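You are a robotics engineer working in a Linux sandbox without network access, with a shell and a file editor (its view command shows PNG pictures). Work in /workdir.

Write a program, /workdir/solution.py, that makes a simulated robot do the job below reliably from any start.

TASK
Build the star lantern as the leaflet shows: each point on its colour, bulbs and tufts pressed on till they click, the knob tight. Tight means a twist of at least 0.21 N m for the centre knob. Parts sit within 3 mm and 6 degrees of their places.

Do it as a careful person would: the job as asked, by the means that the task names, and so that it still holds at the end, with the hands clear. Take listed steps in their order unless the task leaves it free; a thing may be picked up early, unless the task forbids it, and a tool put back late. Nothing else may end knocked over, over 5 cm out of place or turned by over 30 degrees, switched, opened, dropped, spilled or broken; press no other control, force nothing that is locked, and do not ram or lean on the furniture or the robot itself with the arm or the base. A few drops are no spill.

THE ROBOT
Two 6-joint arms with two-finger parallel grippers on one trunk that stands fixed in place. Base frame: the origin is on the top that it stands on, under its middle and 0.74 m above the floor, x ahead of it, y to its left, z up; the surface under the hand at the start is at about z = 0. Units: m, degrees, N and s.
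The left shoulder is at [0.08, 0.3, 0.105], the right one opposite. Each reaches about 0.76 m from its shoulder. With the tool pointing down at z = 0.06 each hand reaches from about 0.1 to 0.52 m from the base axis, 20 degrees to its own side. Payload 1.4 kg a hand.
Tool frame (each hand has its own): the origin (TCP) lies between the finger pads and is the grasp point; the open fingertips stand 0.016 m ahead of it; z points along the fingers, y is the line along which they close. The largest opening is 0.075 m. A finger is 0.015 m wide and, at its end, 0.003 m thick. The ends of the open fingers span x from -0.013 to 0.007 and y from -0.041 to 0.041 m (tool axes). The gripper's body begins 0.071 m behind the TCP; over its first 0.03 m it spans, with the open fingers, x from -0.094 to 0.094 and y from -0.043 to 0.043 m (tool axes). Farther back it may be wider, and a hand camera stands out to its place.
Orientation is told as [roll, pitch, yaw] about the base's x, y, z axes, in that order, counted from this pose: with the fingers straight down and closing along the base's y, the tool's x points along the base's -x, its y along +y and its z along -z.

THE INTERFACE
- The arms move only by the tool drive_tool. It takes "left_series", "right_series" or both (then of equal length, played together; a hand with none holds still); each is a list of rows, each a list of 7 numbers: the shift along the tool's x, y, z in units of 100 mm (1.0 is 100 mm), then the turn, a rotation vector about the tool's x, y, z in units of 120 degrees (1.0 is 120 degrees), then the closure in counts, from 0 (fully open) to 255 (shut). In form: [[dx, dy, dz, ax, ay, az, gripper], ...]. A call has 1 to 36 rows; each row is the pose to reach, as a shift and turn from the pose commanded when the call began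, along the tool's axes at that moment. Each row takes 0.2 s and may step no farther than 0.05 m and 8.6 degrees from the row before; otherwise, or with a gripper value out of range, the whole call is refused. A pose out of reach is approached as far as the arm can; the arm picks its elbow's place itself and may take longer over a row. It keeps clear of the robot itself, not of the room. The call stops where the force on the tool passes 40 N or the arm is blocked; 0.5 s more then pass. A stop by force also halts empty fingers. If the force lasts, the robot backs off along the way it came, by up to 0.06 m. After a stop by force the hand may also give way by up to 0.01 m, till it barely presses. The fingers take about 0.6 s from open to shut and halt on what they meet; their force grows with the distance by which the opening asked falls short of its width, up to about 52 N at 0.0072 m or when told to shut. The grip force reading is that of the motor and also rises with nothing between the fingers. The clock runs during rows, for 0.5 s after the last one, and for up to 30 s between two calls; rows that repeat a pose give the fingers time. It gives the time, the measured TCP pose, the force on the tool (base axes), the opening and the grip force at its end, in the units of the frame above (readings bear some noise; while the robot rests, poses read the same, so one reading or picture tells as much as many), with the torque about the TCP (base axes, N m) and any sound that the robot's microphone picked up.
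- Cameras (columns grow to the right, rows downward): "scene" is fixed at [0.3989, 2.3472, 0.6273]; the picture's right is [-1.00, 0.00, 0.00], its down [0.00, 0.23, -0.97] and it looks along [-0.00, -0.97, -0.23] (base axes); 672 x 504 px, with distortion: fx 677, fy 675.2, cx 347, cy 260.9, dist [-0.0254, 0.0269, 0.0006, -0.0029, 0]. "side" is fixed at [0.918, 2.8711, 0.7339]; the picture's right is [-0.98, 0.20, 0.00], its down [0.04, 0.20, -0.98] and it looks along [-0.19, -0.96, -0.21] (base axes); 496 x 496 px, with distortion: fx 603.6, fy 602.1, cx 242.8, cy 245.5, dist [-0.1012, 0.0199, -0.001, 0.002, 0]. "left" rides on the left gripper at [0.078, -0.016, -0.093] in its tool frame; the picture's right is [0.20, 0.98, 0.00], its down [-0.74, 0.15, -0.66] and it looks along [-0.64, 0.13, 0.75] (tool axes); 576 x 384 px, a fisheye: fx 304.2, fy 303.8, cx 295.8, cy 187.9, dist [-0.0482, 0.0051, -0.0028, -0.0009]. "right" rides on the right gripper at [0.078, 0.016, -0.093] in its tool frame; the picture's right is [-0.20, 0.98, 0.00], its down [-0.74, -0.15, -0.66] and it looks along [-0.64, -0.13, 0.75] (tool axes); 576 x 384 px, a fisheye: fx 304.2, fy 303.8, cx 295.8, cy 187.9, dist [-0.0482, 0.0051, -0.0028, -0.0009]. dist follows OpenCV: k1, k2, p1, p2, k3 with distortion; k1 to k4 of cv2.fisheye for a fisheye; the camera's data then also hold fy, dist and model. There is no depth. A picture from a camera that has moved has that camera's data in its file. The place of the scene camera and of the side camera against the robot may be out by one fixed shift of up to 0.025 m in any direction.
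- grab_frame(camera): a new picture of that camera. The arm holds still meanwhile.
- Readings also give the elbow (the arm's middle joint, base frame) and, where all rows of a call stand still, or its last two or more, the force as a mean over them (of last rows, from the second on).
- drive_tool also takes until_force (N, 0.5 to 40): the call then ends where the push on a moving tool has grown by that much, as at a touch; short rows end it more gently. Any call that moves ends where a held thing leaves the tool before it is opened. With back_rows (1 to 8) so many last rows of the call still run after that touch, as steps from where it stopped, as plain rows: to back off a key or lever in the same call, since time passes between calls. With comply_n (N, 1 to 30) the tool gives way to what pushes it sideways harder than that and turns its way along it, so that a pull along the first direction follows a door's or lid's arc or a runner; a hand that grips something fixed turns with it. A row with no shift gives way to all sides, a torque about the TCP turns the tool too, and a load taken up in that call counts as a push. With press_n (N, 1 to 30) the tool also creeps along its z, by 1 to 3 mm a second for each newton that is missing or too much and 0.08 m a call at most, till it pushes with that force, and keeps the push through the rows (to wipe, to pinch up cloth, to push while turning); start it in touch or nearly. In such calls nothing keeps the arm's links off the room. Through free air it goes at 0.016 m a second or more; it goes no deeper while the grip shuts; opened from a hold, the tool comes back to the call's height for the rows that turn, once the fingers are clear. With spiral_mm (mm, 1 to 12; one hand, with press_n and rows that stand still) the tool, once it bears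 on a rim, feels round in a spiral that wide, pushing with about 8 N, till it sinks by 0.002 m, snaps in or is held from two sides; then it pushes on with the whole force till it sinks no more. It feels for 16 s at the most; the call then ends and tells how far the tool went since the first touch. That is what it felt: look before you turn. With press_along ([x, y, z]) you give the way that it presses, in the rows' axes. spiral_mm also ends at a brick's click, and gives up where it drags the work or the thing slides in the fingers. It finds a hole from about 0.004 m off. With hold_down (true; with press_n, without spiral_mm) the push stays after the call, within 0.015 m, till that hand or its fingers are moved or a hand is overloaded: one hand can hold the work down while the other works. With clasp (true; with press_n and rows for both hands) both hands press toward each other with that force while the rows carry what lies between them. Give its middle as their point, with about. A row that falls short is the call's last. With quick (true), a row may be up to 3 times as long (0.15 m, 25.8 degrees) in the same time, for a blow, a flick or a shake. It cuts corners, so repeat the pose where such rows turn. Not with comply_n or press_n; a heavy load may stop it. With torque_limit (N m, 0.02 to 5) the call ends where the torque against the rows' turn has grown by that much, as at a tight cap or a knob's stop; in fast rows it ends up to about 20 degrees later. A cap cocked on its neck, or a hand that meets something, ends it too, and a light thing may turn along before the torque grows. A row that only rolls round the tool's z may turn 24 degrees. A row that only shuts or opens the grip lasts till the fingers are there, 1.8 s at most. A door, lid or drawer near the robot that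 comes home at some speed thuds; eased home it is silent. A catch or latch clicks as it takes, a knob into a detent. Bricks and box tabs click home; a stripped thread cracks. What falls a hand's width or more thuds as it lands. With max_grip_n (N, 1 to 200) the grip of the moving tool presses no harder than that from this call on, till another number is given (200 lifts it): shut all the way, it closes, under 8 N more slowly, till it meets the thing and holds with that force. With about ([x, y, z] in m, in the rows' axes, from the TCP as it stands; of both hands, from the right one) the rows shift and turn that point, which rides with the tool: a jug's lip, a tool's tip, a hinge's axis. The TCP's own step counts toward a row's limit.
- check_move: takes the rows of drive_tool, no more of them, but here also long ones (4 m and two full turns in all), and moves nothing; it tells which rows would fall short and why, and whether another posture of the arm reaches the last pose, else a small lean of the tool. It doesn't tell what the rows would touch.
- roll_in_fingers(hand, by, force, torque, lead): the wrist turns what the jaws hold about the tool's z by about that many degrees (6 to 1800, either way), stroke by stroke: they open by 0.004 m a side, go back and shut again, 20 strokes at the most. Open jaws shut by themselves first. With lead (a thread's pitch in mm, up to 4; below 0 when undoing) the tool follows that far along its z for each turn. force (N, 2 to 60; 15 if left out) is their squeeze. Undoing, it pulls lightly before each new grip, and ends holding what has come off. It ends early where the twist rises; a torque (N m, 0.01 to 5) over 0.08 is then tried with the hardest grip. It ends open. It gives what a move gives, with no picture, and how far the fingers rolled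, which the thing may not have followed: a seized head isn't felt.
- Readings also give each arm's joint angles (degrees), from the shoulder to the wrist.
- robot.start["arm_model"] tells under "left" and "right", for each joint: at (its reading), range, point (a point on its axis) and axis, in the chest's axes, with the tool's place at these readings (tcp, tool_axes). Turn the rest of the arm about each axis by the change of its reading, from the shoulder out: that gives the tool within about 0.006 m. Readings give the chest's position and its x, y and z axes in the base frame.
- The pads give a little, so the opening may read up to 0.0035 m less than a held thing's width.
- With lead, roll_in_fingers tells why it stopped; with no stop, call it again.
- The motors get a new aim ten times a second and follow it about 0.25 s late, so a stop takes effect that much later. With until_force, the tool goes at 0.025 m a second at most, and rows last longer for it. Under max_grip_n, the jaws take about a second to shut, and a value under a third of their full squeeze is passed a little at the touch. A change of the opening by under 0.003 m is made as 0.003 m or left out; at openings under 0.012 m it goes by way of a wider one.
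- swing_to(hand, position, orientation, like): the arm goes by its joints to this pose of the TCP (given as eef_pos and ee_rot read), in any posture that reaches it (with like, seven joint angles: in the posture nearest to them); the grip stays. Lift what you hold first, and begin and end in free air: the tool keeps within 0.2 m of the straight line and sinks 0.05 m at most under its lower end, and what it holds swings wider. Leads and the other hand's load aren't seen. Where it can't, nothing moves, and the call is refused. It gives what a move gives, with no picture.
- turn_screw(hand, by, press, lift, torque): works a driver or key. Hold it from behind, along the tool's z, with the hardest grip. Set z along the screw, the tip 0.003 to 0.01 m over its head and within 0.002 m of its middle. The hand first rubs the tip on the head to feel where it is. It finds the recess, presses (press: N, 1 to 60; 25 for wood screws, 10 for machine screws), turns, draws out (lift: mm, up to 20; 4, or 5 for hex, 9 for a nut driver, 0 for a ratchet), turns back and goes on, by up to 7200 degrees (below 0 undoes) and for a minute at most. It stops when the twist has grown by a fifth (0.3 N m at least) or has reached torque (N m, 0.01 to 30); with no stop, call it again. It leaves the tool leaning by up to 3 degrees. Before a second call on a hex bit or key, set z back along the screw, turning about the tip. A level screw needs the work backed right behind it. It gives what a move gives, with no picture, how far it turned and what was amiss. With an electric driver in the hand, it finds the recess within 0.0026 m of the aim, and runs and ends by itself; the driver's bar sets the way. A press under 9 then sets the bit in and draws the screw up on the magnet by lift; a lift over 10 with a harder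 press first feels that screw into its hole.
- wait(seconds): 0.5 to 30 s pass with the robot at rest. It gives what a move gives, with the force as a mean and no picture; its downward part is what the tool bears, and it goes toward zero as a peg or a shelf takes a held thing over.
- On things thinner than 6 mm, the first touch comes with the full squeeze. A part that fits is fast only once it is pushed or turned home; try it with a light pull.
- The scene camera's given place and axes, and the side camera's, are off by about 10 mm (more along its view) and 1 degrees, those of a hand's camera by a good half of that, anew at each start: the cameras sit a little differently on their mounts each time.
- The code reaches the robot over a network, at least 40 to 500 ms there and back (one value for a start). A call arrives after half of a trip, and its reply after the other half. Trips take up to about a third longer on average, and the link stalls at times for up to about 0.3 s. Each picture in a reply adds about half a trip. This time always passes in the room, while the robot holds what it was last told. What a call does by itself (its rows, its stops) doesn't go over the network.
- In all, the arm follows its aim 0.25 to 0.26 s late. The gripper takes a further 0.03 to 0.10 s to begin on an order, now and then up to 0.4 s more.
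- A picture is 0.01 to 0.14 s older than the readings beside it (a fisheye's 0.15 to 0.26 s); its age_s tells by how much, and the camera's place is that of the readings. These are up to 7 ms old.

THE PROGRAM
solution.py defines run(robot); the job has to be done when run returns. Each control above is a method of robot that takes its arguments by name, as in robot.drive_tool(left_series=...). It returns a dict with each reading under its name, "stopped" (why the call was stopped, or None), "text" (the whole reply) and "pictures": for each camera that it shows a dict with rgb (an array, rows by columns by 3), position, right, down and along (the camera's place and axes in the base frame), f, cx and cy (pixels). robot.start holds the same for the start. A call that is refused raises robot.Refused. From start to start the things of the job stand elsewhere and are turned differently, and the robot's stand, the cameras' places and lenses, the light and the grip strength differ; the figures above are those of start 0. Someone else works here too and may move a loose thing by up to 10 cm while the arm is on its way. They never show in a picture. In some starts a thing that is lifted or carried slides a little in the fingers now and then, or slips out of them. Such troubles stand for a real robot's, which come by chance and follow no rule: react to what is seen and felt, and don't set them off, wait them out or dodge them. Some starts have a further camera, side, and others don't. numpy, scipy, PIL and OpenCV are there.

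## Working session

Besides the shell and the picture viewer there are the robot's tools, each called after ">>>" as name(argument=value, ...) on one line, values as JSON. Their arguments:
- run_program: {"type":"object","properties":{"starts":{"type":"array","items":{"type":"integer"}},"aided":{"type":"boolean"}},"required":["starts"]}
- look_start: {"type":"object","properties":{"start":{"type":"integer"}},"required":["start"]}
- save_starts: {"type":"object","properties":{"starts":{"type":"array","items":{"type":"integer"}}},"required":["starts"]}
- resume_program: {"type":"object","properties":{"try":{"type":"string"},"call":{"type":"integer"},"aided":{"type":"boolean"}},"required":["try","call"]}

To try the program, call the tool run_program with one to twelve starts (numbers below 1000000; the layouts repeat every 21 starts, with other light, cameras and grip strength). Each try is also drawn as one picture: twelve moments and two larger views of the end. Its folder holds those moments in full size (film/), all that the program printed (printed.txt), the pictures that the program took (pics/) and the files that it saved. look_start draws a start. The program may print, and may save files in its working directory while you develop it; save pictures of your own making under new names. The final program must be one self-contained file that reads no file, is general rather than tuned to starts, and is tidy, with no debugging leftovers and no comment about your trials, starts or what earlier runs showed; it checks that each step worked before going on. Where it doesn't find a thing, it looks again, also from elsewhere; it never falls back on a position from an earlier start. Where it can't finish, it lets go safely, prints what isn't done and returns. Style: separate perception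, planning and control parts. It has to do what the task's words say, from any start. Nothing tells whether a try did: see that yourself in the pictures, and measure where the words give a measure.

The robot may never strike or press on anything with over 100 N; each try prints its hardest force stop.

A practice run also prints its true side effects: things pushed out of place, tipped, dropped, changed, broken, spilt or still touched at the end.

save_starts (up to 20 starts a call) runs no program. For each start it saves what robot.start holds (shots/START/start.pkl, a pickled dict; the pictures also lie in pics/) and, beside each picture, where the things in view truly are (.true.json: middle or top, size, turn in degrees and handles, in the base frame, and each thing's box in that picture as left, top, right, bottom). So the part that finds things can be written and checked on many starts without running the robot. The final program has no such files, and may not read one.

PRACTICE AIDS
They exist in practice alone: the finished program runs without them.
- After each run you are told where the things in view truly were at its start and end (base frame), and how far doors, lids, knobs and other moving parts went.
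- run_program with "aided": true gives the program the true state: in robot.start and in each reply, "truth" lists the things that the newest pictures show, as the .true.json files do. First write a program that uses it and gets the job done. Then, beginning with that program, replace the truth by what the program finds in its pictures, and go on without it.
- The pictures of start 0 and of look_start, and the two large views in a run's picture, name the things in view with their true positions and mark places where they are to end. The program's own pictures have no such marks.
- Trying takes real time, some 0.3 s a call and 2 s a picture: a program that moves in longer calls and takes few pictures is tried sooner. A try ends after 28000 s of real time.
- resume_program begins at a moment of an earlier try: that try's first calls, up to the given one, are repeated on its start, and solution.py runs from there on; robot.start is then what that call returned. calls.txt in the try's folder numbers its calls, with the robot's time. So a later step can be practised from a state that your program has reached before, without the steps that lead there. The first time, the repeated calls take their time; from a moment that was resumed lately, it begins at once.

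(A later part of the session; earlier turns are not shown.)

```bash
cd /workdir; cat parts/45_search.py parts/50_room.py parts/52_views.py
```

```text
# =============================================================================
# Perception: finding things and keeping track of them
# =============================================================================

AREA = (-0.15, 0.95), (-0.65, 0.85)
IN_BLOCK, SMALL, LARGE = 6 * MM, 0.02, 0.1
NEW_SPREAD = np.array([0.008, 0.008, 0.0003, 0.002, 0.002, 0.1])
LEANING_SPREAD = np.array([5 * MM, 5 * MM, 4 * MM, 8 * DEG, 8 * DEG, 15 * DEG])
SLIDE_SPREAD = np.array([3 * MM, 0.2 * MM, 3 * MM, 0.5 * DEG, 5 * DEG, 3 * DEG])
HEADINGS = np.arange(0, 360, 15) * DEG
TURNS = pose(rot=turn(2, HEADINGS))


def table_grid(step, area=AREA):
    x, y = np.meshgrid(*[np.arange(low, high, step) for low, high in area])
    return np.c_[x.ravel(), y.ravel(), np.zeros(x.size)]


def votes(world, views, spots, places):
    """How well colour spots agree with the views, for each place (-0.5 to 0.5)."""
    total, weight = np.zeros(len(places)), np.full(len(places), 0.4)
    count = sum(len(points) for points, _ in spots)
    for view in views:
        distance = np.linalg.norm(places[:, :3, 3] - world.camera(view)[:3, 3], axis=1)
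        nearness = np.minimum(0.3 / distance, 1.2) ** 2 / count
        for points, colour in spots:
            pixels, seen = world.in_sight(view, apply(places, points))
            shares = view.picture.sample(view.picture.colours[COLOURS.index(colour)], pixels)
            total += nearness * (seen * (shares - 0.5)).sum(1)
            weight += nearness * seen.sum(1)
    return total / weight


def over_cloud(points, cloud, margin):
    """Which points lie over a convex cloud, or within margin of it."""
    sides = half_spaces(cloud[:, :2])
    return (points[:, :2] @ sides[:, :2].T + sides[:, 2]).max(1) < margin


def taken(things, points, margin=0.0):
    """Which points lie over one of these things, or within margin of it."""
    out = np.zeros(len(points), bool)
    for thing in things:
        for body in [circle(0.145)] if thing.kind == "frame" else thing.shape.bodies:
            out |= over_cloud(points, apply(thing.pose, body), margin)
    return out


def on_top(things, cells):
    """The cells, lifted onto whatever of these things stands there."""
    for cloud in (apply(thing.pose, body) for thing in things for body in thing.shape.bodies):
        cells = np.maximum(cells, np.where(over_cloud(cells, cloud, 0)[:, None], [-9, -9, cloud[:, 2].max()], -9))
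    return cells


def appearance(thing, rest):
    """A thing in a resting pose as seen from above: a key spot near its middle, its colour spots, and points round it."""
    shape, eye = thing.shape, apply(inverse(rest), 10 * UP[None])[0]
    spots = [(p[~hidden(p + 2 * MM * unit(eye), eye, shape.faces)], c) for p, c in shape.spots]
    spots = [(apply(rest, p), c) for p, c in spots if len(p) and all(c != part.colour for part in thing.mounted)]
    spots += [(apply(part.seat, p), c) for part in thing.landmarks[1:] for p, c in part.shape.spots]
    points, colour = min(spots, key=lambda group: np.hypot(*group[0].T[:2]).min())
    key = (circle(0.008, 0.02, 3), "white") if thing.kind == "frame" else (points[[np.hypot(*points.T[:2]).argmin()]] * UP, colour)
    corners = apply(rest, shape.corners)
    rim, directions = along(outline(corners * [1, 1, 0], UP), shape.radius / 2.5)
    height = corners[:, 2].max()
    return key, spots, rim + np.cross(directions, UP) * (0.003 + 0.4 * height) + UP * 0.3 * height


def candidates(world, views, thing, rest, cells):
    """The likeliest places of a thing that lies in a resting pose on one of the cells, best first."""
    shape, step = thing.shape, grid_step(thing)
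    key, spots, ring = appearance(thing, rest)
    turning = not shape.round or abs(rest[2, 2]) < 0.5

    def merit(places, stride=1):
        score = votes(world, views, [(p[::stride], c) for p, c in spots + shape.halo], places)
        return score if shape.halo else score - 0.6 * votes(world, views, [(ring[::stride], key[1])], places)

    score = votes(world, views, [key], pose(cells)) + (len(thing.landmarks) > 1)
    cells, score = cells[score > 0], score[score > 0]
    if shape.radius < LARGE:
        score -= votes(world, views, [(circle(np.hypot(*ring.T[:2]).max(), 0.005, 6), key[1])], pose(cells))
    cells = cells[np.argsort(-score)[:2500 if shape.radius > LARGE else 500]]
    places = (pose(cells[:, None]) @ TURNS[:None if turning else 1]).reshape(-1, 4, 4)
    for stride in (4, 1):
        score = merit(places, stride)
        best = np.argsort(-score)[:600]
        places, score = places[best], score[best]
    nearby = np.array(list(itertools.product((-1, -0.5, 0, 0.5, 1), repeat=3))) * [step, step, 12 * DEG * turning]
    nearby, found = flat_pose(*np.unique(nearby, axis=0).T), []
    for place in places[score > 0.05]:
        if all(np.linalg.norm(place[:3, 3] - other[:3, 3]) > 3 * step for other in found):
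            found.append(place)
            score = merit(place @ nearby)
            weights = np.exp(70 * (score - score.max()))
            middle = np.average(np.c_[nearby[:, :2, 3], yaw_of(nearby)], axis=0, weights=weights)
            yield place @ flat_pose(*middle)


def grid_step(thing):
    return np.clip(thing.shape.radius / 3.5, 3.5 * MM, 15 * MM)


def expected(world, view, thing):
    """Whether enough of a thing should show in a view to be worth a fit."""
    place = world.relative(view, thing)[0]
    if np.linalg.norm(place[:3, 3]) > min(0.3 + 8 * thing.shape.radius, 0.8):
        return False
    points = apply(place, thing.shape.edges(inverse(place)[:3, 3])[0][::3])
    seen = view.picture.inside(view.picture.project(points))
    seen[seen] = ~world.cover(view, thing)(points[seen])
    return seen.mean() > (0.06 if thing.mounted else 0.3 if thing.shape.radius > 0.1 or thing.seat is not None else 0.55)


def track(world, view, thing):
    """Fits a thing in a view, and takes the fit in if it is good. A held part may have slid."""
    def slid():
        return np.linalg.norm(np.cross(fit.twist[:3], unit(fit.start[:3, 3]))) > 1.5 * MM or np.linalg.norm(fit.twist[3:]) > 5 * DEG

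    fit, slopes = world.fit(view, thing)
    if thing.holder and (slid() or not fit.good):
        before, first = world.snapshot(), fit
        world.loosen(thing, SLIDE_SPREAD)
        fit, slopes = world.fit(view, thing)
        if not (fit.good and slid() and fit.match > max(0.7, first.match - 0.03)):
            world.restore(before)
            fit = first
        log("slide?", fit is not first, fit.twist * ([1000] * 3 + [1 / DEG] * 3))
    log_fit(world, view, thing, fit)
    if fit.good:
        world.correct(slopes, fit.info, fit.pull)
    return fit


def confirm(world, views, thing):
    """Fits a thing in the views that should show it, the nearest first."""
    pairs = [(view, part) for view in views for part in thing.landmarks if expected(world, view, part)]
    pairs.sort(key=lambda pair: np.linalg.norm(world.relative(*pair)[0][:3, 3]))
    return [track(world, view, part) for view, part in pairs]


def proof(world, views, thing, place, spread):
    """By how much the views bear out a thing near a place; above 0 if they do."""
    before = world.snapshot()
    world.put(thing, place, spread)
    fits = confirm(world, views, thing)
    world.restore(before)
    agreed = sum(fit.good for fit in fits)
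    if 3 * agreed <= len(fits) or agreed < min(len(views), 2) - (agreed == len(fits)):
        return -1.0
    return (sum(fit.match for fit in fits) + 0.275) / (len(fits) + 0.5) - (0.5 if thing.shape.radius > LARGE else 0.69)


def guesses(world, views, thing, area, count, fallen):
    """Places at which a thing may be, each with its spread and with the proof that it needs beyond the usual."""
    cells, others = table_grid(grid_step(thing), area), world.standing(but=thing)
    free = cells[~taken([t for t in others if t.kind != "block"], cells, 6 * MM)]
    usual = pose(UP * IN_BLOCK * (thing.kind == "bulb"))
    for place in itertools.islice(candidates(world, views, thing, usual, free), count):
        yield place @ usual, NEW_SPREAD * [1, 1, 1, 1, 1, not thing.shape.round], 0.0
    if fallen:
        frame, small = next(t for t in others if t.kind == "frame"), [t for t in others if t.shape.radius < SMALL]
        cells = cells[~taken(small + [t for t in others if t.kind == "leaflet"], cells, 4 * MM)]
        cells = on_top([t for t in others if t.kind != "leaflet"], cells)
        for seat in SEATS[thing.name] if thing.shape.radius > SMALL else ():
            yield frame.pose @ seat, LEANING_SPREAD, 0.0
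        for rest in [pose()] + thing.shape.rests:
            spins = TURNS[::3] if thing.shape.round and abs(rest[2, 2]) < 0.5 else TURNS[:1]
            for place in itertools.islice(candidates(world, views, thing, rest, cells), count):
                for spin in spins:
                    yield place @ spin @ rest, NEW_SPREAD * [0.6, 0.6, 1, 1, 1, 2.5], 0.02
                    yield place @ spin @ rest, LEANING_SPREAD, 0.07


def find(world, views, things, area=AREA, fallen=False):
    """Looks for things of one kind in the views, and takes those that they bear out best into the world.

    If they may have fallen, they are looked for in all their rests, and on top of other things too.
    """
    missing = [thing for thing in things if thing.pose is None]
    offers = [(proof(world, views, missing[0], place, spread) - extra, place, spread)
              for place, spread, extra in guesses(world, views, missing[0], area, len(missing) + 3, fallen)] if missing else []
    log_offers(offers)
    for merit, place, spread in sorted(offers, key=lambda offer: -offer[0]):
        if merit > 0 and missing:
            before, rivals = world.snapshot(), [thing for thing in things if thing.pose is not None and not thing.holder]
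            world.put(missing[0], place, spread)
            confirm(world, views, missing[0])
            if taken(rivals, apply(missing[0].pose, missing[0].shape.corners).mean(0, keepdims=True), 4 * MM)[0]:
                world.restore(before)
            else:
                missing.pop(0)
    return not missing


# =============================================================================
# Planning: free room and routes
# =============================================================================

# Balls that fill one finger, row by row: z, first and last x, distance from the pad, radius (mm).
FINGER_ROWS = ((11.5, -6, 6, 1.5, 2.5), (6, -10, 5, 2, 3), (-1, -16, 4, 3, 3.5), (-9, -22, 3, 4, 4.5),
               (-19, -29, 1, 6, 6.5), (-31, -38, -1, 9, 9), (-45, -48, -4, 12, 11.5), (-63, -80, -5, 14, 14))
JOINT_EFFORT = np.array([2, 2, 1.5, 1, 0.7, 0.5])


def hand_balls(side, opening, coarse=False):
    """Balls (x, y, z, radius) that fill the hand, in the tool's axes."""
    balls = [(x, s * (opening / MM / 2 + y), z, r) for z, back, front, y, r in FINGER_ROWS for s in (-1, 1)
             for x in np.linspace(back, front, int((front - back) / (1.6 * r)) + 2)]
    if coarse:
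        balls = [(-10, 0, -20, 55), (-50, 0, -55, 60)]
    balls += [(x, y, -84, 24) for x in (-72, -44, -12) for y in (-24, 24)]
    balls += [(-44, 0, -125, 33), (-44, 0, -165, 35), (79, -16 * side, -94, 19), (50, -10 * side, -112, 18), (12, 0, -120, 20)]
    return np.array(balls) * MM


def load_balls(thing, held):
    """Small balls on the underside of a thing that has the pose held in the tool's axes."""
    rim = footprint(thing.shape.corners, 12 * MM)
    points = apply(held, np.vstack([rim, rim[::2] / 2]))
    return np.c_[points, np.zeros(len(points))]


def arm_balls(chain, angles, carried):
    """Centres and radii of the balls that the tool carries, followed by those of the arm."""
    places, rots = chain.links(angles)
    motor = rots[3][..., 0] * 0.06
    arm = [places[3], places[3] + motor, places[3] - motor] + [places[1] + (places[2] - places[1]) * s for s in (1, 0.66, 0.33, 0)]
    centres = np.concatenate([apply(pose(places[4], rots[5]), carried[:, :3]), np.stack(arm, -2)], -2)
    return centres, np.r_[carried[:, 3], 0.04, 0.035, 0.035, 0.045, 0.04, 0.04, 0.05]


def from_segment(points, a, b):
    a, b = np.asarray(a, float)[..., None, :], np.asarray(b, float)[..., None, :]
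    share = np.clip(((points - a) * (b - a)).sum(-1) / ((b - a) ** 2).sum(-1), 0, 1)
    return np.linalg.norm(points - a - share[..., None] * (b - a), axis=-1)


class Room:
    """The room that one arm has among the things, the other arm and the robot's body.

    The arm keeps above floor, and near the trunk for as long as the wall is not found.
    """

    ENOUGH, NEAR = 0.035, np.array([0.39, 0.43])

    def __init__(self, world, hand, opening, other, load=None, ignore=None, floor=0.0):
        self.arm, self.other, self.floor = world.arms[hand], other, floor
        self.walled = any(thing.kind == "leaflet" and thing.pose is None for thing in world.things)
        self.carried = hand_balls(self.arm.chain.side, opening)
        self.laden, self.margin = load is not None, 0.022 if load is None else 0.017
        if self.laden:
            self.carried = np.vstack([self.carried, load])
        self.obstacles = [(thing.shape, thing.pose) for thing in world.standing(but=ignore)]

    def body_gap(self, angles):
        """The distance from the robot's own body, by a rough model of it."""
        chain = self.arm.chain
        centres, radii = arm_balls(chain, angles, self.carried)
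        places = chain.links(angles)[0]
        own = np.minimum(from_segment(centres, chain.base * [1, 1, 0], chain.base) - 0.045,
                         from_segment(centres, places[0], places[1]) - 0.042)
        own[..., -4:] = 1
        plates = np.linalg.norm((np.abs(centres * [1, chain.side, 1] - [0.06, 0.3, 0]) - [0.035, 0.1, 0.02]).clip(0), axis=-1)
        mast = np.minimum(from_segment(centres, (-0.007, 0, 0), (-0.007, 0, 0.055)) - 0.05,
                          from_segment(centres, (0, 0, 0.05), (-0.18, 0, 0.6)) - 0.028)
        return (np.minimum(np.minimum(own, plates), mast) - radii).min(-1)

    def gap(self, angles):
        """The distance from the table, the things and the other arm, up to ENOUGH."""
        centres, radii = arm_balls(self.arm.chain, angles, self.carried)
        points, radii = apply(self.arm.base, centres.reshape(-1, 3)), np.tile(radii, len(centres))
        gaps = np.minimum(points[:, 2] - radii - self.floor, self.ENOUGH)
        if self.walled:
            gaps = np.minimum(gaps, (self.NEAR - np.abs(points[:, :2])).min(1) - radii)
        for shape, place in self.obstacles:
            near = np.flatnonzero(np.linalg.norm(points - place[:3, 3], axis=1) < shape.extent + radii + self.ENOUGH)
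            local = apply(inverse(place), points[near])
            low = local[:, 2] < shape.height + radii[near] + self.ENOUGH
            near, local = near[low], local[low]
            for faces in shape.faces if len(near) else ():
                gaps[near] = np.minimum(gaps[near], (local @ faces[:, :3].T + faces[:, 3]).max(1) - radii[near])
        for centre, radius in zip(*self.other):
            gaps = np.minimum(gaps, np.linalg.norm(points - centre, axis=1) - radii - radius - 0.02)
        return gaps.reshape(len(centres), -1).min(1)

    def clearance(self, angles):
        return np.minimum(self.gap(angles), self.body_gap(angles))

    def any_nodes(self, start, goal, spread, rng):
        """Joint values scattered round the straight way."""
        chain = self.arm.chain
        nodes = start + (goal - start) * rng.uniform(-0.2, 1.2, (400, 1)).clip(0, 1)
        nodes += rng.normal(0, spread, (400, 6)) * rng.uniform(0.3, 1, (400, 1)) * [0.6, 1, 1, 1, 1, 1]
        return np.clip(nodes, np.maximum(chain.low + 6 * DEG, [-9, -9, 28 * DEG, -9, -1.2, -9]),
                       np.minimum(chain.high - 6 * DEG, [9, 9, 9, 9, 1.2, 9]))

    def level_nodes(self, start, goal, rng):
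        """Joint values round the straight way at which the tool leans as at the goal, and is not much higher."""
        chain = self.arm.chain
        ends, tools = chain.tool(np.array([start, goal])), chain.tool(self.any_nodes(start, goal, 0.4, rng).repeat(3, 0))
        tools[:, 2, 3] = rng.uniform(ends[:, 2, 3].min(), ends[:, 2, 3].max() + 0.06, len(tools))
        tools[:, :3, :3] = turn(2, bearing(tools[:, :3, 1]) - bearing(ends[1, :3, 1])) @ ends[1, :3, :3]
        nodes, margins = chain.solve(tools)
        return nodes[margins > 2 * DEG]

    def route(self, start, goal, rng):
        """Joint waypoints of a short free way from start to goal, or None. A load stays level if it can."""
        ends = np.array([start, goal])
        slack, ups = self.clearance(ends) - 0.002, self.arm.chain.tool(ends)[:, 2, :3]

        def free(a, b, lean):
            steps = np.linspace(a, b, int(np.abs(a - b).max() / (2 * DEG)) + 2)
            if np.linalg.norm(self.arm.chain.tool(steps)[:, 2, :3] - ups[1], axis=1).max() > np.linalg.norm(ups[0] - ups[1]) + lean:
                return False
            relief = slack + 0.06 * np.abs(steps[:, None] - ends).max(2)
            return np.all(self.clearance(steps) > np.minimum(relief.min(1), self.margin))

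        for spread, lean in [(None, 10 * DEG), (None, 20 * DEG)] * self.laden + [(0.25, np.inf), (0.5, np.inf), (0.8, np.inf)]:
            if free(start, goal, lean):
                return ends
            nodes = self.any_nodes(start, goal, spread, rng) if spread else self.level_nodes(start, goal, rng)
            nodes = np.vstack([ends, nodes[self.clearance(nodes) > self.margin + 0.005][:120]])
            way = shortest_way(nodes, partial(free, lean=lean))
            if way is not None:
                return way
        return None


def shortest_way(nodes, free):
    """The shortest chain of joint values from the first node to the second whose every step is free; or None."""
    lengths = np.linalg.norm((nodes[:, None] - nodes) * JOINT_EFFORT, axis=2) ** 1.1 + 0.1
    proven = set()
    for _ in range(120):
        before = dijkstra(lengths, indices=1, return_predecessors=True)[1]
        way = [0]
        while way[-1] != 1 and before[way[-1]] >= 0:
            way.append(before[way[-1]])
        if way[-1] != 1:
            break
        for a, b in sorted(set(itertools.pairwise(way)) - proven):
            if not free(nodes[a], nodes[b]):
                lengths[a, b] = lengths[b, a] = 0
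                break
            proven.add((a, b))
        else:
            return nodes[way]
    return None


# =============================================================================
# Planning: where to look from
# =============================================================================

def sight(world, sample, cameras, points):
    """How well each camera pose shows each point (0 to 1); sample is any view by that camera."""
    local = apply(inverse(cameras), points)
    pixels, distance = sample.picture.project(local), np.linalg.norm(local, axis=-1)
    seen = sample.picture.inside(pixels, 20) & (sample.picture.sample(world.hand_mask(sample), pixels) == 0)
    steep = (cameras[..., None, 2, 3] - points[:, 2]) / distance
    return seen * np.clip(0.28 / distance, 0, 1) ** 2 * np.clip(steep / 0.6, 0, 1)


def lookouts(room, rng, count=2500):
    """Free joint values at which the camera looks down on the table, and its poses there."""
    arm = room.arm
    angles = rng.uniform([-100, -45, 35, 15, -50, -110], [100, 70, 140, 85, 50, 110], (count, 6)) * DEG
    tools = arm.tool(angles)
    cameras = tools @ arm.mount
    keep = np.flatnonzero((tools[:, 2, 3] > 0.07) & (cameras[:, 2, 3] < 0.42) & (cameras[:, 2, 2] < -0.35))
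    keep = keep[room.clearance(angles[keep]) > 0.03]
    return angles[keep], cameras[keep]


def effort(start, angles):
    return 1 + 0.25 * np.linalg.norm((angles - start) * JOINT_EFFORT, axis=-1)


def lookouts_on(world, room, sample, start, thing, rng):
    """Lookouts on a thing, first those that are near and tell the most about its place and the arm's errors."""
    angles, cameras = lookouts(room, rng)
    quality = sight(world, sample, cameras, apply(thing.pose, thing.shape.corners[::7])).mean(1)
    best = np.argsort(-quality)[:40]
    doubts = []
    for q in angles[best]:
        slopes = world.relative(View(sample.hand, None, q, sample.lag, sample.opening), thing)[1] * np.repeat([1, 0.2], 3)[:, None]
        doubts.append(np.linalg.slogdet(np.eye(6) + slopes @ world.cov @ slopes.T / MM ** 2)[1])
    return angles[best[np.argsort(-np.array(doubts) * quality[best] / effort(start, angles[best]))]]
```

```bash
cd /workdir; cat parts/55_grips.py parts/57_reach.py parts/65_rig.py parts/67_survey.py
```

```text
# =============================================================================
# Planning: grips
# =============================================================================

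# How each kind is held: height of the fingertips on it, its width there (mm), and the squeeze (N).
GRIPS = {"bulb": (13.0, 18.0, 30), "point": (50.0, 15.7, 50), "rosette": (8.0, 27.7, 40),
         "knob": (3.5, 29.8, 50), "tuft": (6.0, 27.0, 30), "frame": (62.0, 7.5, 25)}
FINGERTIPS = np.array([FINGER["tip"], FINGER["tip_back"]]) * [MM, 0, MM]
PAD = np.array([0, 0, 9 * MM])
PITCHES = np.arange(-30, 66, 5) * DEG


def grip_pose(kind, heading, pitch):
    """The tool's pose in the axes of a part that it holds."""
    rot = tool_turn(heading, pitch)
    place = -rot @ PAD
    place[..., 2] = GRIPS[kind][0] * MM - (rot @ FINGERTIPS.T)[..., 2, :].min(-1)
    return pose(place, rot)


def approach_opening(kind):
    return (GRIPS[kind][1] + 18) * MM


def rise_of(kind):
    """How far the hand comes straight down on a part."""
    return 0.06 if kind == "point" else 0.04


def tool_costs(room, tools, rise):
    """How awkward it is for one arm to come down by rise on each tool pose; inf where it fails."""
    low, low_margin = room.arm.solve(shifted(tools, UP * 0.008))
    high, high_margin = room.arm.solve(shifted(tools, UP * rise))
    margin = np.minimum(low_margin, high_margin)
    costs = np.full(margin.shape, np.inf)
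    ok = margin > 2.5 * DEG
    if ok.any():
        gap = np.minimum(room.gap(low[ok]), room.gap(high[ok]) - 0.004)
        body = np.minimum(room.body_gap(low[ok]), room.body_gap(high[ok]))
        cost = ((np.arctan2(-tools[ok][:, 2, 0], -tools[ok][:, 2, 2]) - 10 * DEG) / (35 * DEG)) ** 2
        cost += (low[ok][:, 4] / (45 * DEG)) ** 2 + (low[ok][:, 5] / (130 * DEG)) ** 2
        cost += 3 * np.exp(-margin[ok] / (4 * DEG)) + 12 * np.exp(-gap / 0.004) + 8 * np.exp(-body / 0.014)
        costs[ok] = np.where((gap > 0.003) & (body > 0), cost, np.inf)
    return costs


def grip_costs(room, kind, place, rise=None):
    """The cost of each grip (pitch by heading) on a part at place."""
    return tool_costs(room, place @ grip_pose(kind, HEADINGS, PITCHES[:, None]), rise or rise_of(kind))


def with_first_turn(kind, costs):
    """Costs by heading at a seat; the knob also needs the headings of its first turn."""
    return np.max([np.roll(costs, k, -1) for k in range(4 if kind == "knob" else 1)], axis=0)


def staging_spots(world, thing, yaw):
    """Places between the things where one of them can be set down, and the turns in which it fits at each."""
    others = np.array([t.home[:2] for t in world.things if t.home is not None])
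    cells = table_grid(0.045, zip(others.min(0), others.max(0)))
    hull = ConvexHull(others).equations
    cells = cells[(cells[:, :2] @ hull[:, :2].T + hull[:, 2]).max(1) < 0.02]
    places = pose(cells, turn(2, yaw))
    rim = footprint(thing.shape.corners, 15 * MM)
    points = apply(places[:, None] @ TURNS, np.vstack([rim, rim[::3] / 2])).reshape(-1, 3)
    blocked = taken(world.standing(but=thing), points, 0.02) | (np.hypot(*points.T[:2]) < 0.08)
    blocked |= np.all(np.abs(np.abs(points[:, :2]) - [0.06, 0.3]) < [0.07, 0.125], axis=1)
    fits = ~blocked.reshape(len(cells), len(HEADINGS), -1).any(2)
    return places[fits.any(1)], fits[fits.any(1)]


@dataclass(eq=False)
class Transfer:
    """One carry of a part: the hand, its grip in the part's axes, and the staging place unless it goes to its seat."""

    hand: str
    pitch: float
    grip: np.ndarray
    staging: np.ndarray | None
    cost: float


@dataclass
class Stroke:
    """How a hand turns the knob: from a heading, clockwise by sweep."""

    hand: str
    pitch: float
    heading: float
    sweep: float


def shunned(hand, failed):
    """Extra costs, by pitch, of grips like those of the plans that have failed."""
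    return sum((1.5 * (np.abs(PITCHES - plan.pitch) < 8 * DEG) for plan in failed if plan and plan.hand == hand), 0 * PITCHES)


EXTRA_CARRY = 2.5


def plan_transfer(world, rooms, thing, goal, failed=()):
    """The first carry of the easiest way to bring a thing to goal, over staging spots if need be; or None."""
    def costs_at(place):
        return np.array([grip_costs(room, thing.kind, place) for room in rooms.values()])

    def any_way(costs):
        return np.broadcast_to(costs.min(-1, keepdims=True), costs.shape) if thing.shape.round else costs

    source, at_goal = costs_at(thing.pose), any_way(with_first_turn(thing.kind, costs_at(goal)))
    source += np.array([shunned(hand, failed) for hand in rooms])[..., None]
    onward, extra = at_goal, EXTRA_CARRY * (4 if thing.kind == "bulb" else 1)
    if (source + onward).min() > extra + 1:
        spots, fits = staging_spots(world, thing, yaw_of(goal))
        staged = np.array([[any_way(np.roll(costs, -k, -1)) for k in range(len(HEADINGS))] for costs in map(costs_at, spots)])
        for _ in range(2 if len(spots) else 0):
            via = staged + np.where(fits, extra + (staged + onward).min((2, 3, 4)), np.inf)[:, :, None, None, None]
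            onward = np.minimum(at_goal, via.min((0, 1)))
    total = source + onward
    if not np.isfinite(total.min()):
        return None
    best = hand, pitch, heading = np.unravel_index(total.argmin(), total.shape)
    staging = None
    if onward[best] < at_goal[best]:
        spot, k = np.unravel_index(via[:, :, hand, pitch, heading].argmin(), fits.shape)
        staging = spots[spot] @ TURNS[k]
    return Transfer(list(rooms)[hand], PITCHES[pitch], grip_pose(thing.kind, HEADINGS[heading], PITCHES[pitch]), staging, total.min())


def easiest_turn(room, thing, place, at_seat):
    """The pose at a place that is the easiest for the hand that holds a thing; None if it cannot get there."""
    places = place @ (TURNS if thing.shape.round else TURNS[:1])
    costs = tool_costs(room, places @ inverse(thing.pose), rise_of(thing.kind))
    costs = with_first_turn(thing.kind, costs) if at_seat else costs
    return places[costs.argmin()] if np.isfinite(costs.min()) else None


def easiest_spot(world, room, thing):
    """The free pose on the table that is the easiest for the hand that holds a thing; or None."""
    spots, fits = staging_spots(world, thing, 0.0)
    places = (spots[:, None] @ TURNS)[fits]
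    costs = tool_costs(room, places @ inverse(thing.pose), rise_of(thing.kind))
    return places[costs.argmin()] if np.isfinite(costs).any() else None


def plan_stroke(rooms, knob, failed=()):
    """The best stroke for turning the knob; or None."""
    offers = []
    for hand, room in rooms.items():
        costs = grip_costs(room, knob.kind, pose(knob.pose[:3, 3]), rise=0.015)
        for pitch, row, extra in zip(PITCHES, costs, shunned(hand, failed)):
            for first, heading in enumerate(HEADINGS):
                run = list(itertools.takewhile(lambda cost: cost < 6.5, np.roll(row[::-1], first + 1)[:14]))
                if len(run) > 2:
                    offers.append((len(run) - 1.5 * (np.mean(run) + extra), Stroke(hand, pitch, heading, (len(run) - 1) * HEADINGS[1])))
    return max(offers, key=lambda offer: offer[0], default=(0, None))[1]


# =============================================================================
# Planning: bringing far things within reach
# =============================================================================

FAIR_REACH, BEST_REACH, HANDY_POINT, FRAME_ROOM = (0.22, 0.42), (0.3, 0.38), 0.65, 0.18
SHUT_TIPS = np.array([(x, y, z) for x, z in FINGERTIPS[:, ::2] for y in (-2.5 * MM, 2.5 * MM)])


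def reach_to(places):
    """The distance of places from the nearer arm."""
    return np.min([np.linalg.norm((places - chain.base)[..., :2], axis=-1) for chain in CHAINS.values()], axis=0)


def plan_frame_shift(world, frame, band):
    """A free shift over the table that brings the frame's distance from an arm toward a band; or None."""
    def misfit(places):
        return np.abs(reach_to(places) - np.clip(reach_to(places), *band))

    centre, shifts = frame.pose[:3, 3] * [1, 1, 0], table_grid(0.01, [(-0.11, 0.115)] * 2)
    shifts = shifts[np.abs(np.linalg.norm(shifts, axis=1) - 0.065) < 0.05]
    others = [t for t in world.things if t.pose is not None and t is not frame and t not in frame.mounted]
    rims = np.vstack([apply(t.pose, footprint(body, 10 * MM)) for t in others for body in t.shape.bodies]) * [1, 1, 0]
    needed = np.minimum(np.linalg.norm(rims - centre, axis=1) - 0.003, FRAME_ROOM)
    free = np.all(from_segment(rims, centre, centre + shifts) > needed, axis=1)
    gains = misfit(centre) - misfit(centre + shifts)
    worth = np.where(free & (gains > 0.025), gains - 0.25 * np.linalg.norm(shifts, axis=1), 0)
    worth[np.linalg.norm(centre + shifts, axis=1) < min(np.linalg.norm(centre), 0.3)] = 0
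    return shifts[worth.argmax()] if worth.max() > 0 else None


def plan_slide(rooms, kind, place, shift):
    """The hand and the grip with which a handle of a kind is slid from a place by shift; or None."""
    costs = np.array([np.max([grip_costs(room, kind, shifted(place, shift * share), 0.03) for share in (0, 0.5, 1)], axis=0)
                      for room in rooms.values()])
    hand, pitch, heading = np.unravel_index(costs.argmin(), costs.shape)
    return (list(rooms)[hand], grip_pose(kind, HEADINGS[heading], PITCHES[pitch])) if np.isfinite(costs.min()) else None


def nearer_places(world, rooms, point):
    """Free shifts over the table after which a far point can be gripped, and what that costs; best first."""
    shifts = table_grid(0.015, [(-0.135, 0.14)] * 2)
    lengths, reach = np.linalg.norm(shifts, axis=1), reach_to(point.pose[:3, 3] + shifts)
    ways = apply(point.pose, footprint(point.shape.corners, 8 * MM)) + shifts[:, None, None] * np.linspace(0.25, 1, 7)[:, None, None]
    free = ~taken(world, ways.reshape(-1, 3), [point], 0.01).reshape(len(shifts), -1).any(1)
    shifts = shifts[free & (lengths < 0.14) & (reach < reach_to(point.pose[:3, 3]) - 0.015) & (reach > HANDY_POINT - 0.02)]
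    costs = np.array([min(grip_costs(room, point.kind, shifted(point.pose, shift)).min() for room in rooms.values())
                      + 10 * np.linalg.norm(shift) for shift in shifts])
    return [(shifts[i], costs[i]) for i in np.argsort(costs) if np.isfinite(costs[i])]


def plan_draw(places, rooms, point):
    """The hand, the spot of its fingertips and its pose on a point's top, and the shift to one of the places; or None."""
    lead, swing, pitch, roll = np.reshape(np.meshgrid(np.arange(14, 25, 5) * MM, np.arange(-15, 16, 5) * DEG,
                                                      np.arange(50, 73, 4) * DEG, np.arange(-105, 106, 15) * DEG), (4, -1))
    offers = []
    for hand, room in rooms.items():
        away = unit((point.pose[:3, 3] - room.arm.chain.base) * [1, 1, 0])
        rots = tool_turn(bearing(away) + swing, pitch, roll)
        tips = SHUT_TIPS[(rots @ SHUT_TIPS.T)[:, 2].argmin(1)]
        tools = pose(point.pose[:3, 3] + UP * POINT_TOP * MM - lead[:, None] * away - np.einsum("nij,nj->ni", rots, tips), rots)
        at_start = tool_costs(room, tools, 0.03) + 150 * lead
        able = np.argsort(at_start)[:150]
        for shift, cost in places[:12]:
            costs = at_start[able] + tool_costs(room, shifted(tools[able], shift / 2), 0.03) + tool_costs(room, shifted(tools[able], shift), 0.03)
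            best = able[costs.argmin()]
            offers.append((cost + costs.min() / 3, hand, tips[best], inverse(point.pose) @ tools[best], shift))
    best = min(offers, key=lambda offer: offer[0], default=(np.inf,))
    return best[1:] if np.isfinite(best[0]) else None


PARKED = np.array([0, -35, 105, 70, 0, 0]) * DEG
TRAVEL_FLOOR, SEARCH_FLOOR = 0.02, 0.07
NUDGE = np.array([MM, MM, 0, 0, 0, 0.5 * DEG])


class Rig:
    """Both arms among the things: moves that keep clear, and looks that keep the world up to date."""

    def __init__(self, robot, world):
        self.robot, self.world = robot, world
        self.arms = {hand: Arm(robot, hand, world) for hand in CHAINS}
        self.frame, self.leaflet, self.block = (next(t for t in world.things if t.kind == k) for k in ("frame", "leaflet", "block"))
        self.rng = np.random.default_rng(0)
        self.samples, self.view = {}, None

    def other(self, arm):
        return next(other for other in self.arms.values() if other is not arm)

    def held(self, arm):
        return next((thing for thing in self.world.things if thing.holder == arm.hand), None)

    def room(self, arm, floor=TRAVEL_FLOOR):
        other, held = self.other(arm), self.held(arm)
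        balls = arm_balls(other.chain, other.angles, hand_balls(other.chain.side, other.opening, coarse=True))
        return Room(self.world, arm.hand, arm.opening, balls, held and load_balls(held, held.pose), floor=floor)

    def go(self, arm, choices, floor=TRAVEL_FLOOR):
        """Takes the arm to the first of these joint values that it finds a way to."""
        room = self.room(arm, floor)
        for angles in choices[:4]:
            route = room.route(arm.angles, angles, self.rng)
            if route is not None:
                arm.travel(route)
                return
        raise Trouble("there is no free way for the arm")

    def hover(self, arm, tool):
        """Takes the hand to a little above a tool pose."""
        angles, margins = arm.calibration.solve(np.array([shifted(tool, UP * h) for h in (0.04, 0.025, 0.012, 0)]))
        self.go(arm, angles[(margins > DEG) & (self.room(arm).body_gap(angles) > 0)])

    def face(self, arm, thing, sample):
        """Turns the arm's camera on a thing; sample is a view by it with the hand as it is."""
        self.go(arm, lookouts_on(self.world, self.room(arm, SEARCH_FLOOR), sample, arm.angles, thing, self.rng), SEARCH_FLOOR)

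    def look(self, arm, *things):
        """Takes a picture and fits these things and the lantern in it; returns those that it bears out."""
        self.view = arm.view()
        landmarks = [t for t in self.frame.landmarks if t.pose is not None and expected(self.world, self.view, t)]
        return [thing for thing in dict.fromkeys((*landmarks, *things)) if track(self.world, self.view, thing).good]

    def verify(self, arm, thing, *others):
        """Makes sure that a thing is where it is thought to be, if need be from elsewhere; returns whether the arm has stayed."""
        for attempt in range(3):
            if attempt:
                self.face(arm, thing, self.view)
            self.world.loosen(thing, NUDGE / 2 if thing is self.frame and not attempt else 4 * NUDGE)
            if set(self.look(arm, thing, *others)) & set(thing.landmarks):
                return not attempt
        raise Missing(thing)

    def approach(self, arm, tool, thing, *others):
        """Takes the hand over the pose tool() and makes sure of the thing there."""
        self.hover(arm, tool())
        if not self.verify(arm, thing, *others):
            self.hover(arm, tool())

    def park(self, arm):
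        if np.abs(arm.angles - PARKED).max() > 8 * DEG:
            self.go(arm, [PARKED])

    def rooms_for(self, thing, opening=None):
        """Each arm's room for handling a thing while the other arm is parked."""
        rooms = {}
        for hand, arm in self.arms.items():
            other = self.other(arm).chain
            balls = arm_balls(other, PARKED, hand_balls(other.side, 0, coarse=True))
            rooms[hand] = Room(self.world, hand, opening or approach_opening(thing.kind), balls, ignore=thing)
        return rooms


# =============================================================================
# Looking round
# =============================================================================

class Survey:
    """Finds things by looking where the table has not been seen well yet."""

    def __init__(self, rig, area=AREA, fallen=False):
        self.rig, self.world, self.area, self.fallen = rig, rig.world, area, fallen
        self.cells = table_grid((area[0][1] - area[0][0]) / 28, area) + UP * 0.02
        self.seen = np.zeros(len(self.cells))
        self.views, self.doubts = [], 0

    def take(self, arm):
        """Takes a picture; it also has to show the frame at its place, once that is known."""
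        view, frame = arm.view(), self.rig.frame
        self.views = self.views[-23:] + [view]
        self.seen = np.maximum(self.seen, sight(self.world, view, self.world.camera(view), self.cells))
        if frame.pose is not None:
            fits = confirm(self.world, [view], frame)
            self.doubts = 0 if any(fit.good for fit in fits) else self.doubts + bool(fits)
            if self.doubts > 1:
                raise Missing(frame)
        return view

    def interest(self):
        """How much each cell is worth a look: nothing behind the wall, under the frame or out of reach."""
        worth = ~taken([t for t in self.world.standing() if t.kind == "leaflet" or t.kind == "frame" and not self.fallen], self.cells)
        worth &= np.hypot(self.cells[:, 0] - 0.06, np.abs(self.cells[:, 1]) - 0.3) < 0.85
        if self.rig.leaflet.pose is not None:
            worth &= apply(inverse(self.rig.leaflet.pose), self.cells)[:, 0] < 0.2
        centre = (0.4, 0.1) if self.rig.frame.pose is None else self.rig.frame.pose[:2, 3]
        return worth * np.clip((0.7 - np.linalg.norm(self.cells[:, :2] - centre, axis=1)) / 0.2, 0.05, 1)

    def explore(self, arms):
        """Takes the one picture that shows the most that is new."""
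        offers, interest = [], self.interest()
        for arm in arms:
            angles, cameras = lookouts(self.rig.room(arm, SEARCH_FLOOR), self.rig.rng)
            gains = (sight(self.world, self.rig.samples[arm.hand], cameras[:250], self.cells) - self.seen).clip(0) @ interest
            gains /= effort(arm.angles, angles[:250])
            offers.append((gains.max(initial=0), arm, angles[np.argsort(-gains)]))
        _, arm, choices = max(offers, key=lambda offer: offer[0])
        with suppress(Trouble):
            self.rig.go(arm, choices, SEARCH_FLOOR)
        return self.take(arm)

    def find_large(self, thing, arms, tries):
        """Looks for the frame or the leaflet, in one picture after another."""
        for view in self.views[::-1] + [None] * tries:
            if find(self.world, [view or self.explore(arms)], [thing], self.area):
                return True
            if view is None and (self.interest() @ (self.seen > 0.2)) > 0.9 * self.interest().sum():
                self.seen *= 0.3
        return False

    def find_small(self, things, arms, batches):
        """Looks for the parts, with more pictures for as long as one is missing."""
        for count in batches:
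            for _ in range(count):
                self.explore(arms)
            for name in dict.fromkeys(thing.name for thing in things):
                find(self.world, self.views, [thing for thing in things if thing.name == name], self.area, self.fallen)
            if all(thing.pose is not None for thing in things):
                return True
            self.seen *= 0.5
        return False

    def calibrate(self, arm, count):
        """Learns an arm's errors from pictures of the frame taken in different postures."""
        for _ in range(count):
            self.rig.face(arm, self.rig.frame, self.rig.samples[arm.hand])
            self.take(arm)
        self.rig.go(arm, [PARKED], SEARCH_FLOOR)


def place_block(rig):
    """The block lies under the row of bulbs."""
    row = np.array([t.pose[:2, 3] for t in rig.world.things if t.kind == "bulb" and t.pose is not None and t.seat is None])
    if len(row) > 1:
        direction = np.linalg.svd(row - row.mean(0))[2][0]
        rig.world.put(rig.block, flat_pose(*row.mean(0), bearing(direction)), np.zeros(6))


def find_all(rig, survey):
    world, arms = rig.world, list(rig.arms.values())
    for thing in (rig.frame, rig.leaflet):
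        if not survey.find_large(thing, arms, 24):
            raise Trouble(f"the {thing.name} is not to be seen")
    for arm in arms:
        survey.calibrate(arm, 5)
    world.loosen(rig.leaflet, NEW_SPREAD)
    confirm(world, survey.views, rig.leaflet)
    survey.find_small([thing for thing in world.things if thing.name in SEATS], arms, (9, 5, 5, 5, 5))
    place_block(rig)
    for thing in world.things:
        thing.home = None if thing.pose is None else thing.pose[:3, 3]


def look_round(rig):
    """Calibrates both arms and finds all things; begins anew if the frame is moved meanwhile."""
    survey = Survey(rig)
    for arm in rig.arms.values():
        rig.samples[arm.hand] = survey.take(arm)
        rig.world.fit_mount(rig.samples[arm.hand])
    for arm in rig.arms.values():
        arm.travel([arm.angles, PARKED])
    for _ in range(3):
        with suppress(Missing):
            return find_all(rig, survey)
        log("!! frame moved in survey")
        survey = Survey(rig)
        for thing in rig.world.things:
            if thing is not rig.leaflet:
                rig.world.forget(thing)
    return find_all(rig, survey)


def look_for(rig, things, near=None):
    """Finds things of one kind anew: first round a place, then on the whole table."""
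    arms = list(rig.arms.values())
    for area in ([near[:2, None] + [-0.14, 0.14]] if near is not None else []) + [AREA]:
        survey = Survey(rig, area, fallen=True)
        if things[0] is rig.frame:
            found = survey.find_large(rig.frame, arms, 10)
        else:
            found = survey.find_small(things, arms, (12, 8, 8) if area is AREA else (3, 3))
        if found:
            break
    if things[0].kind == "bulb":
        place_block(rig)
    if all(thing.pose is None for thing in things):
        raise Trouble(f"the {things[0].name} is not to be seen")
```

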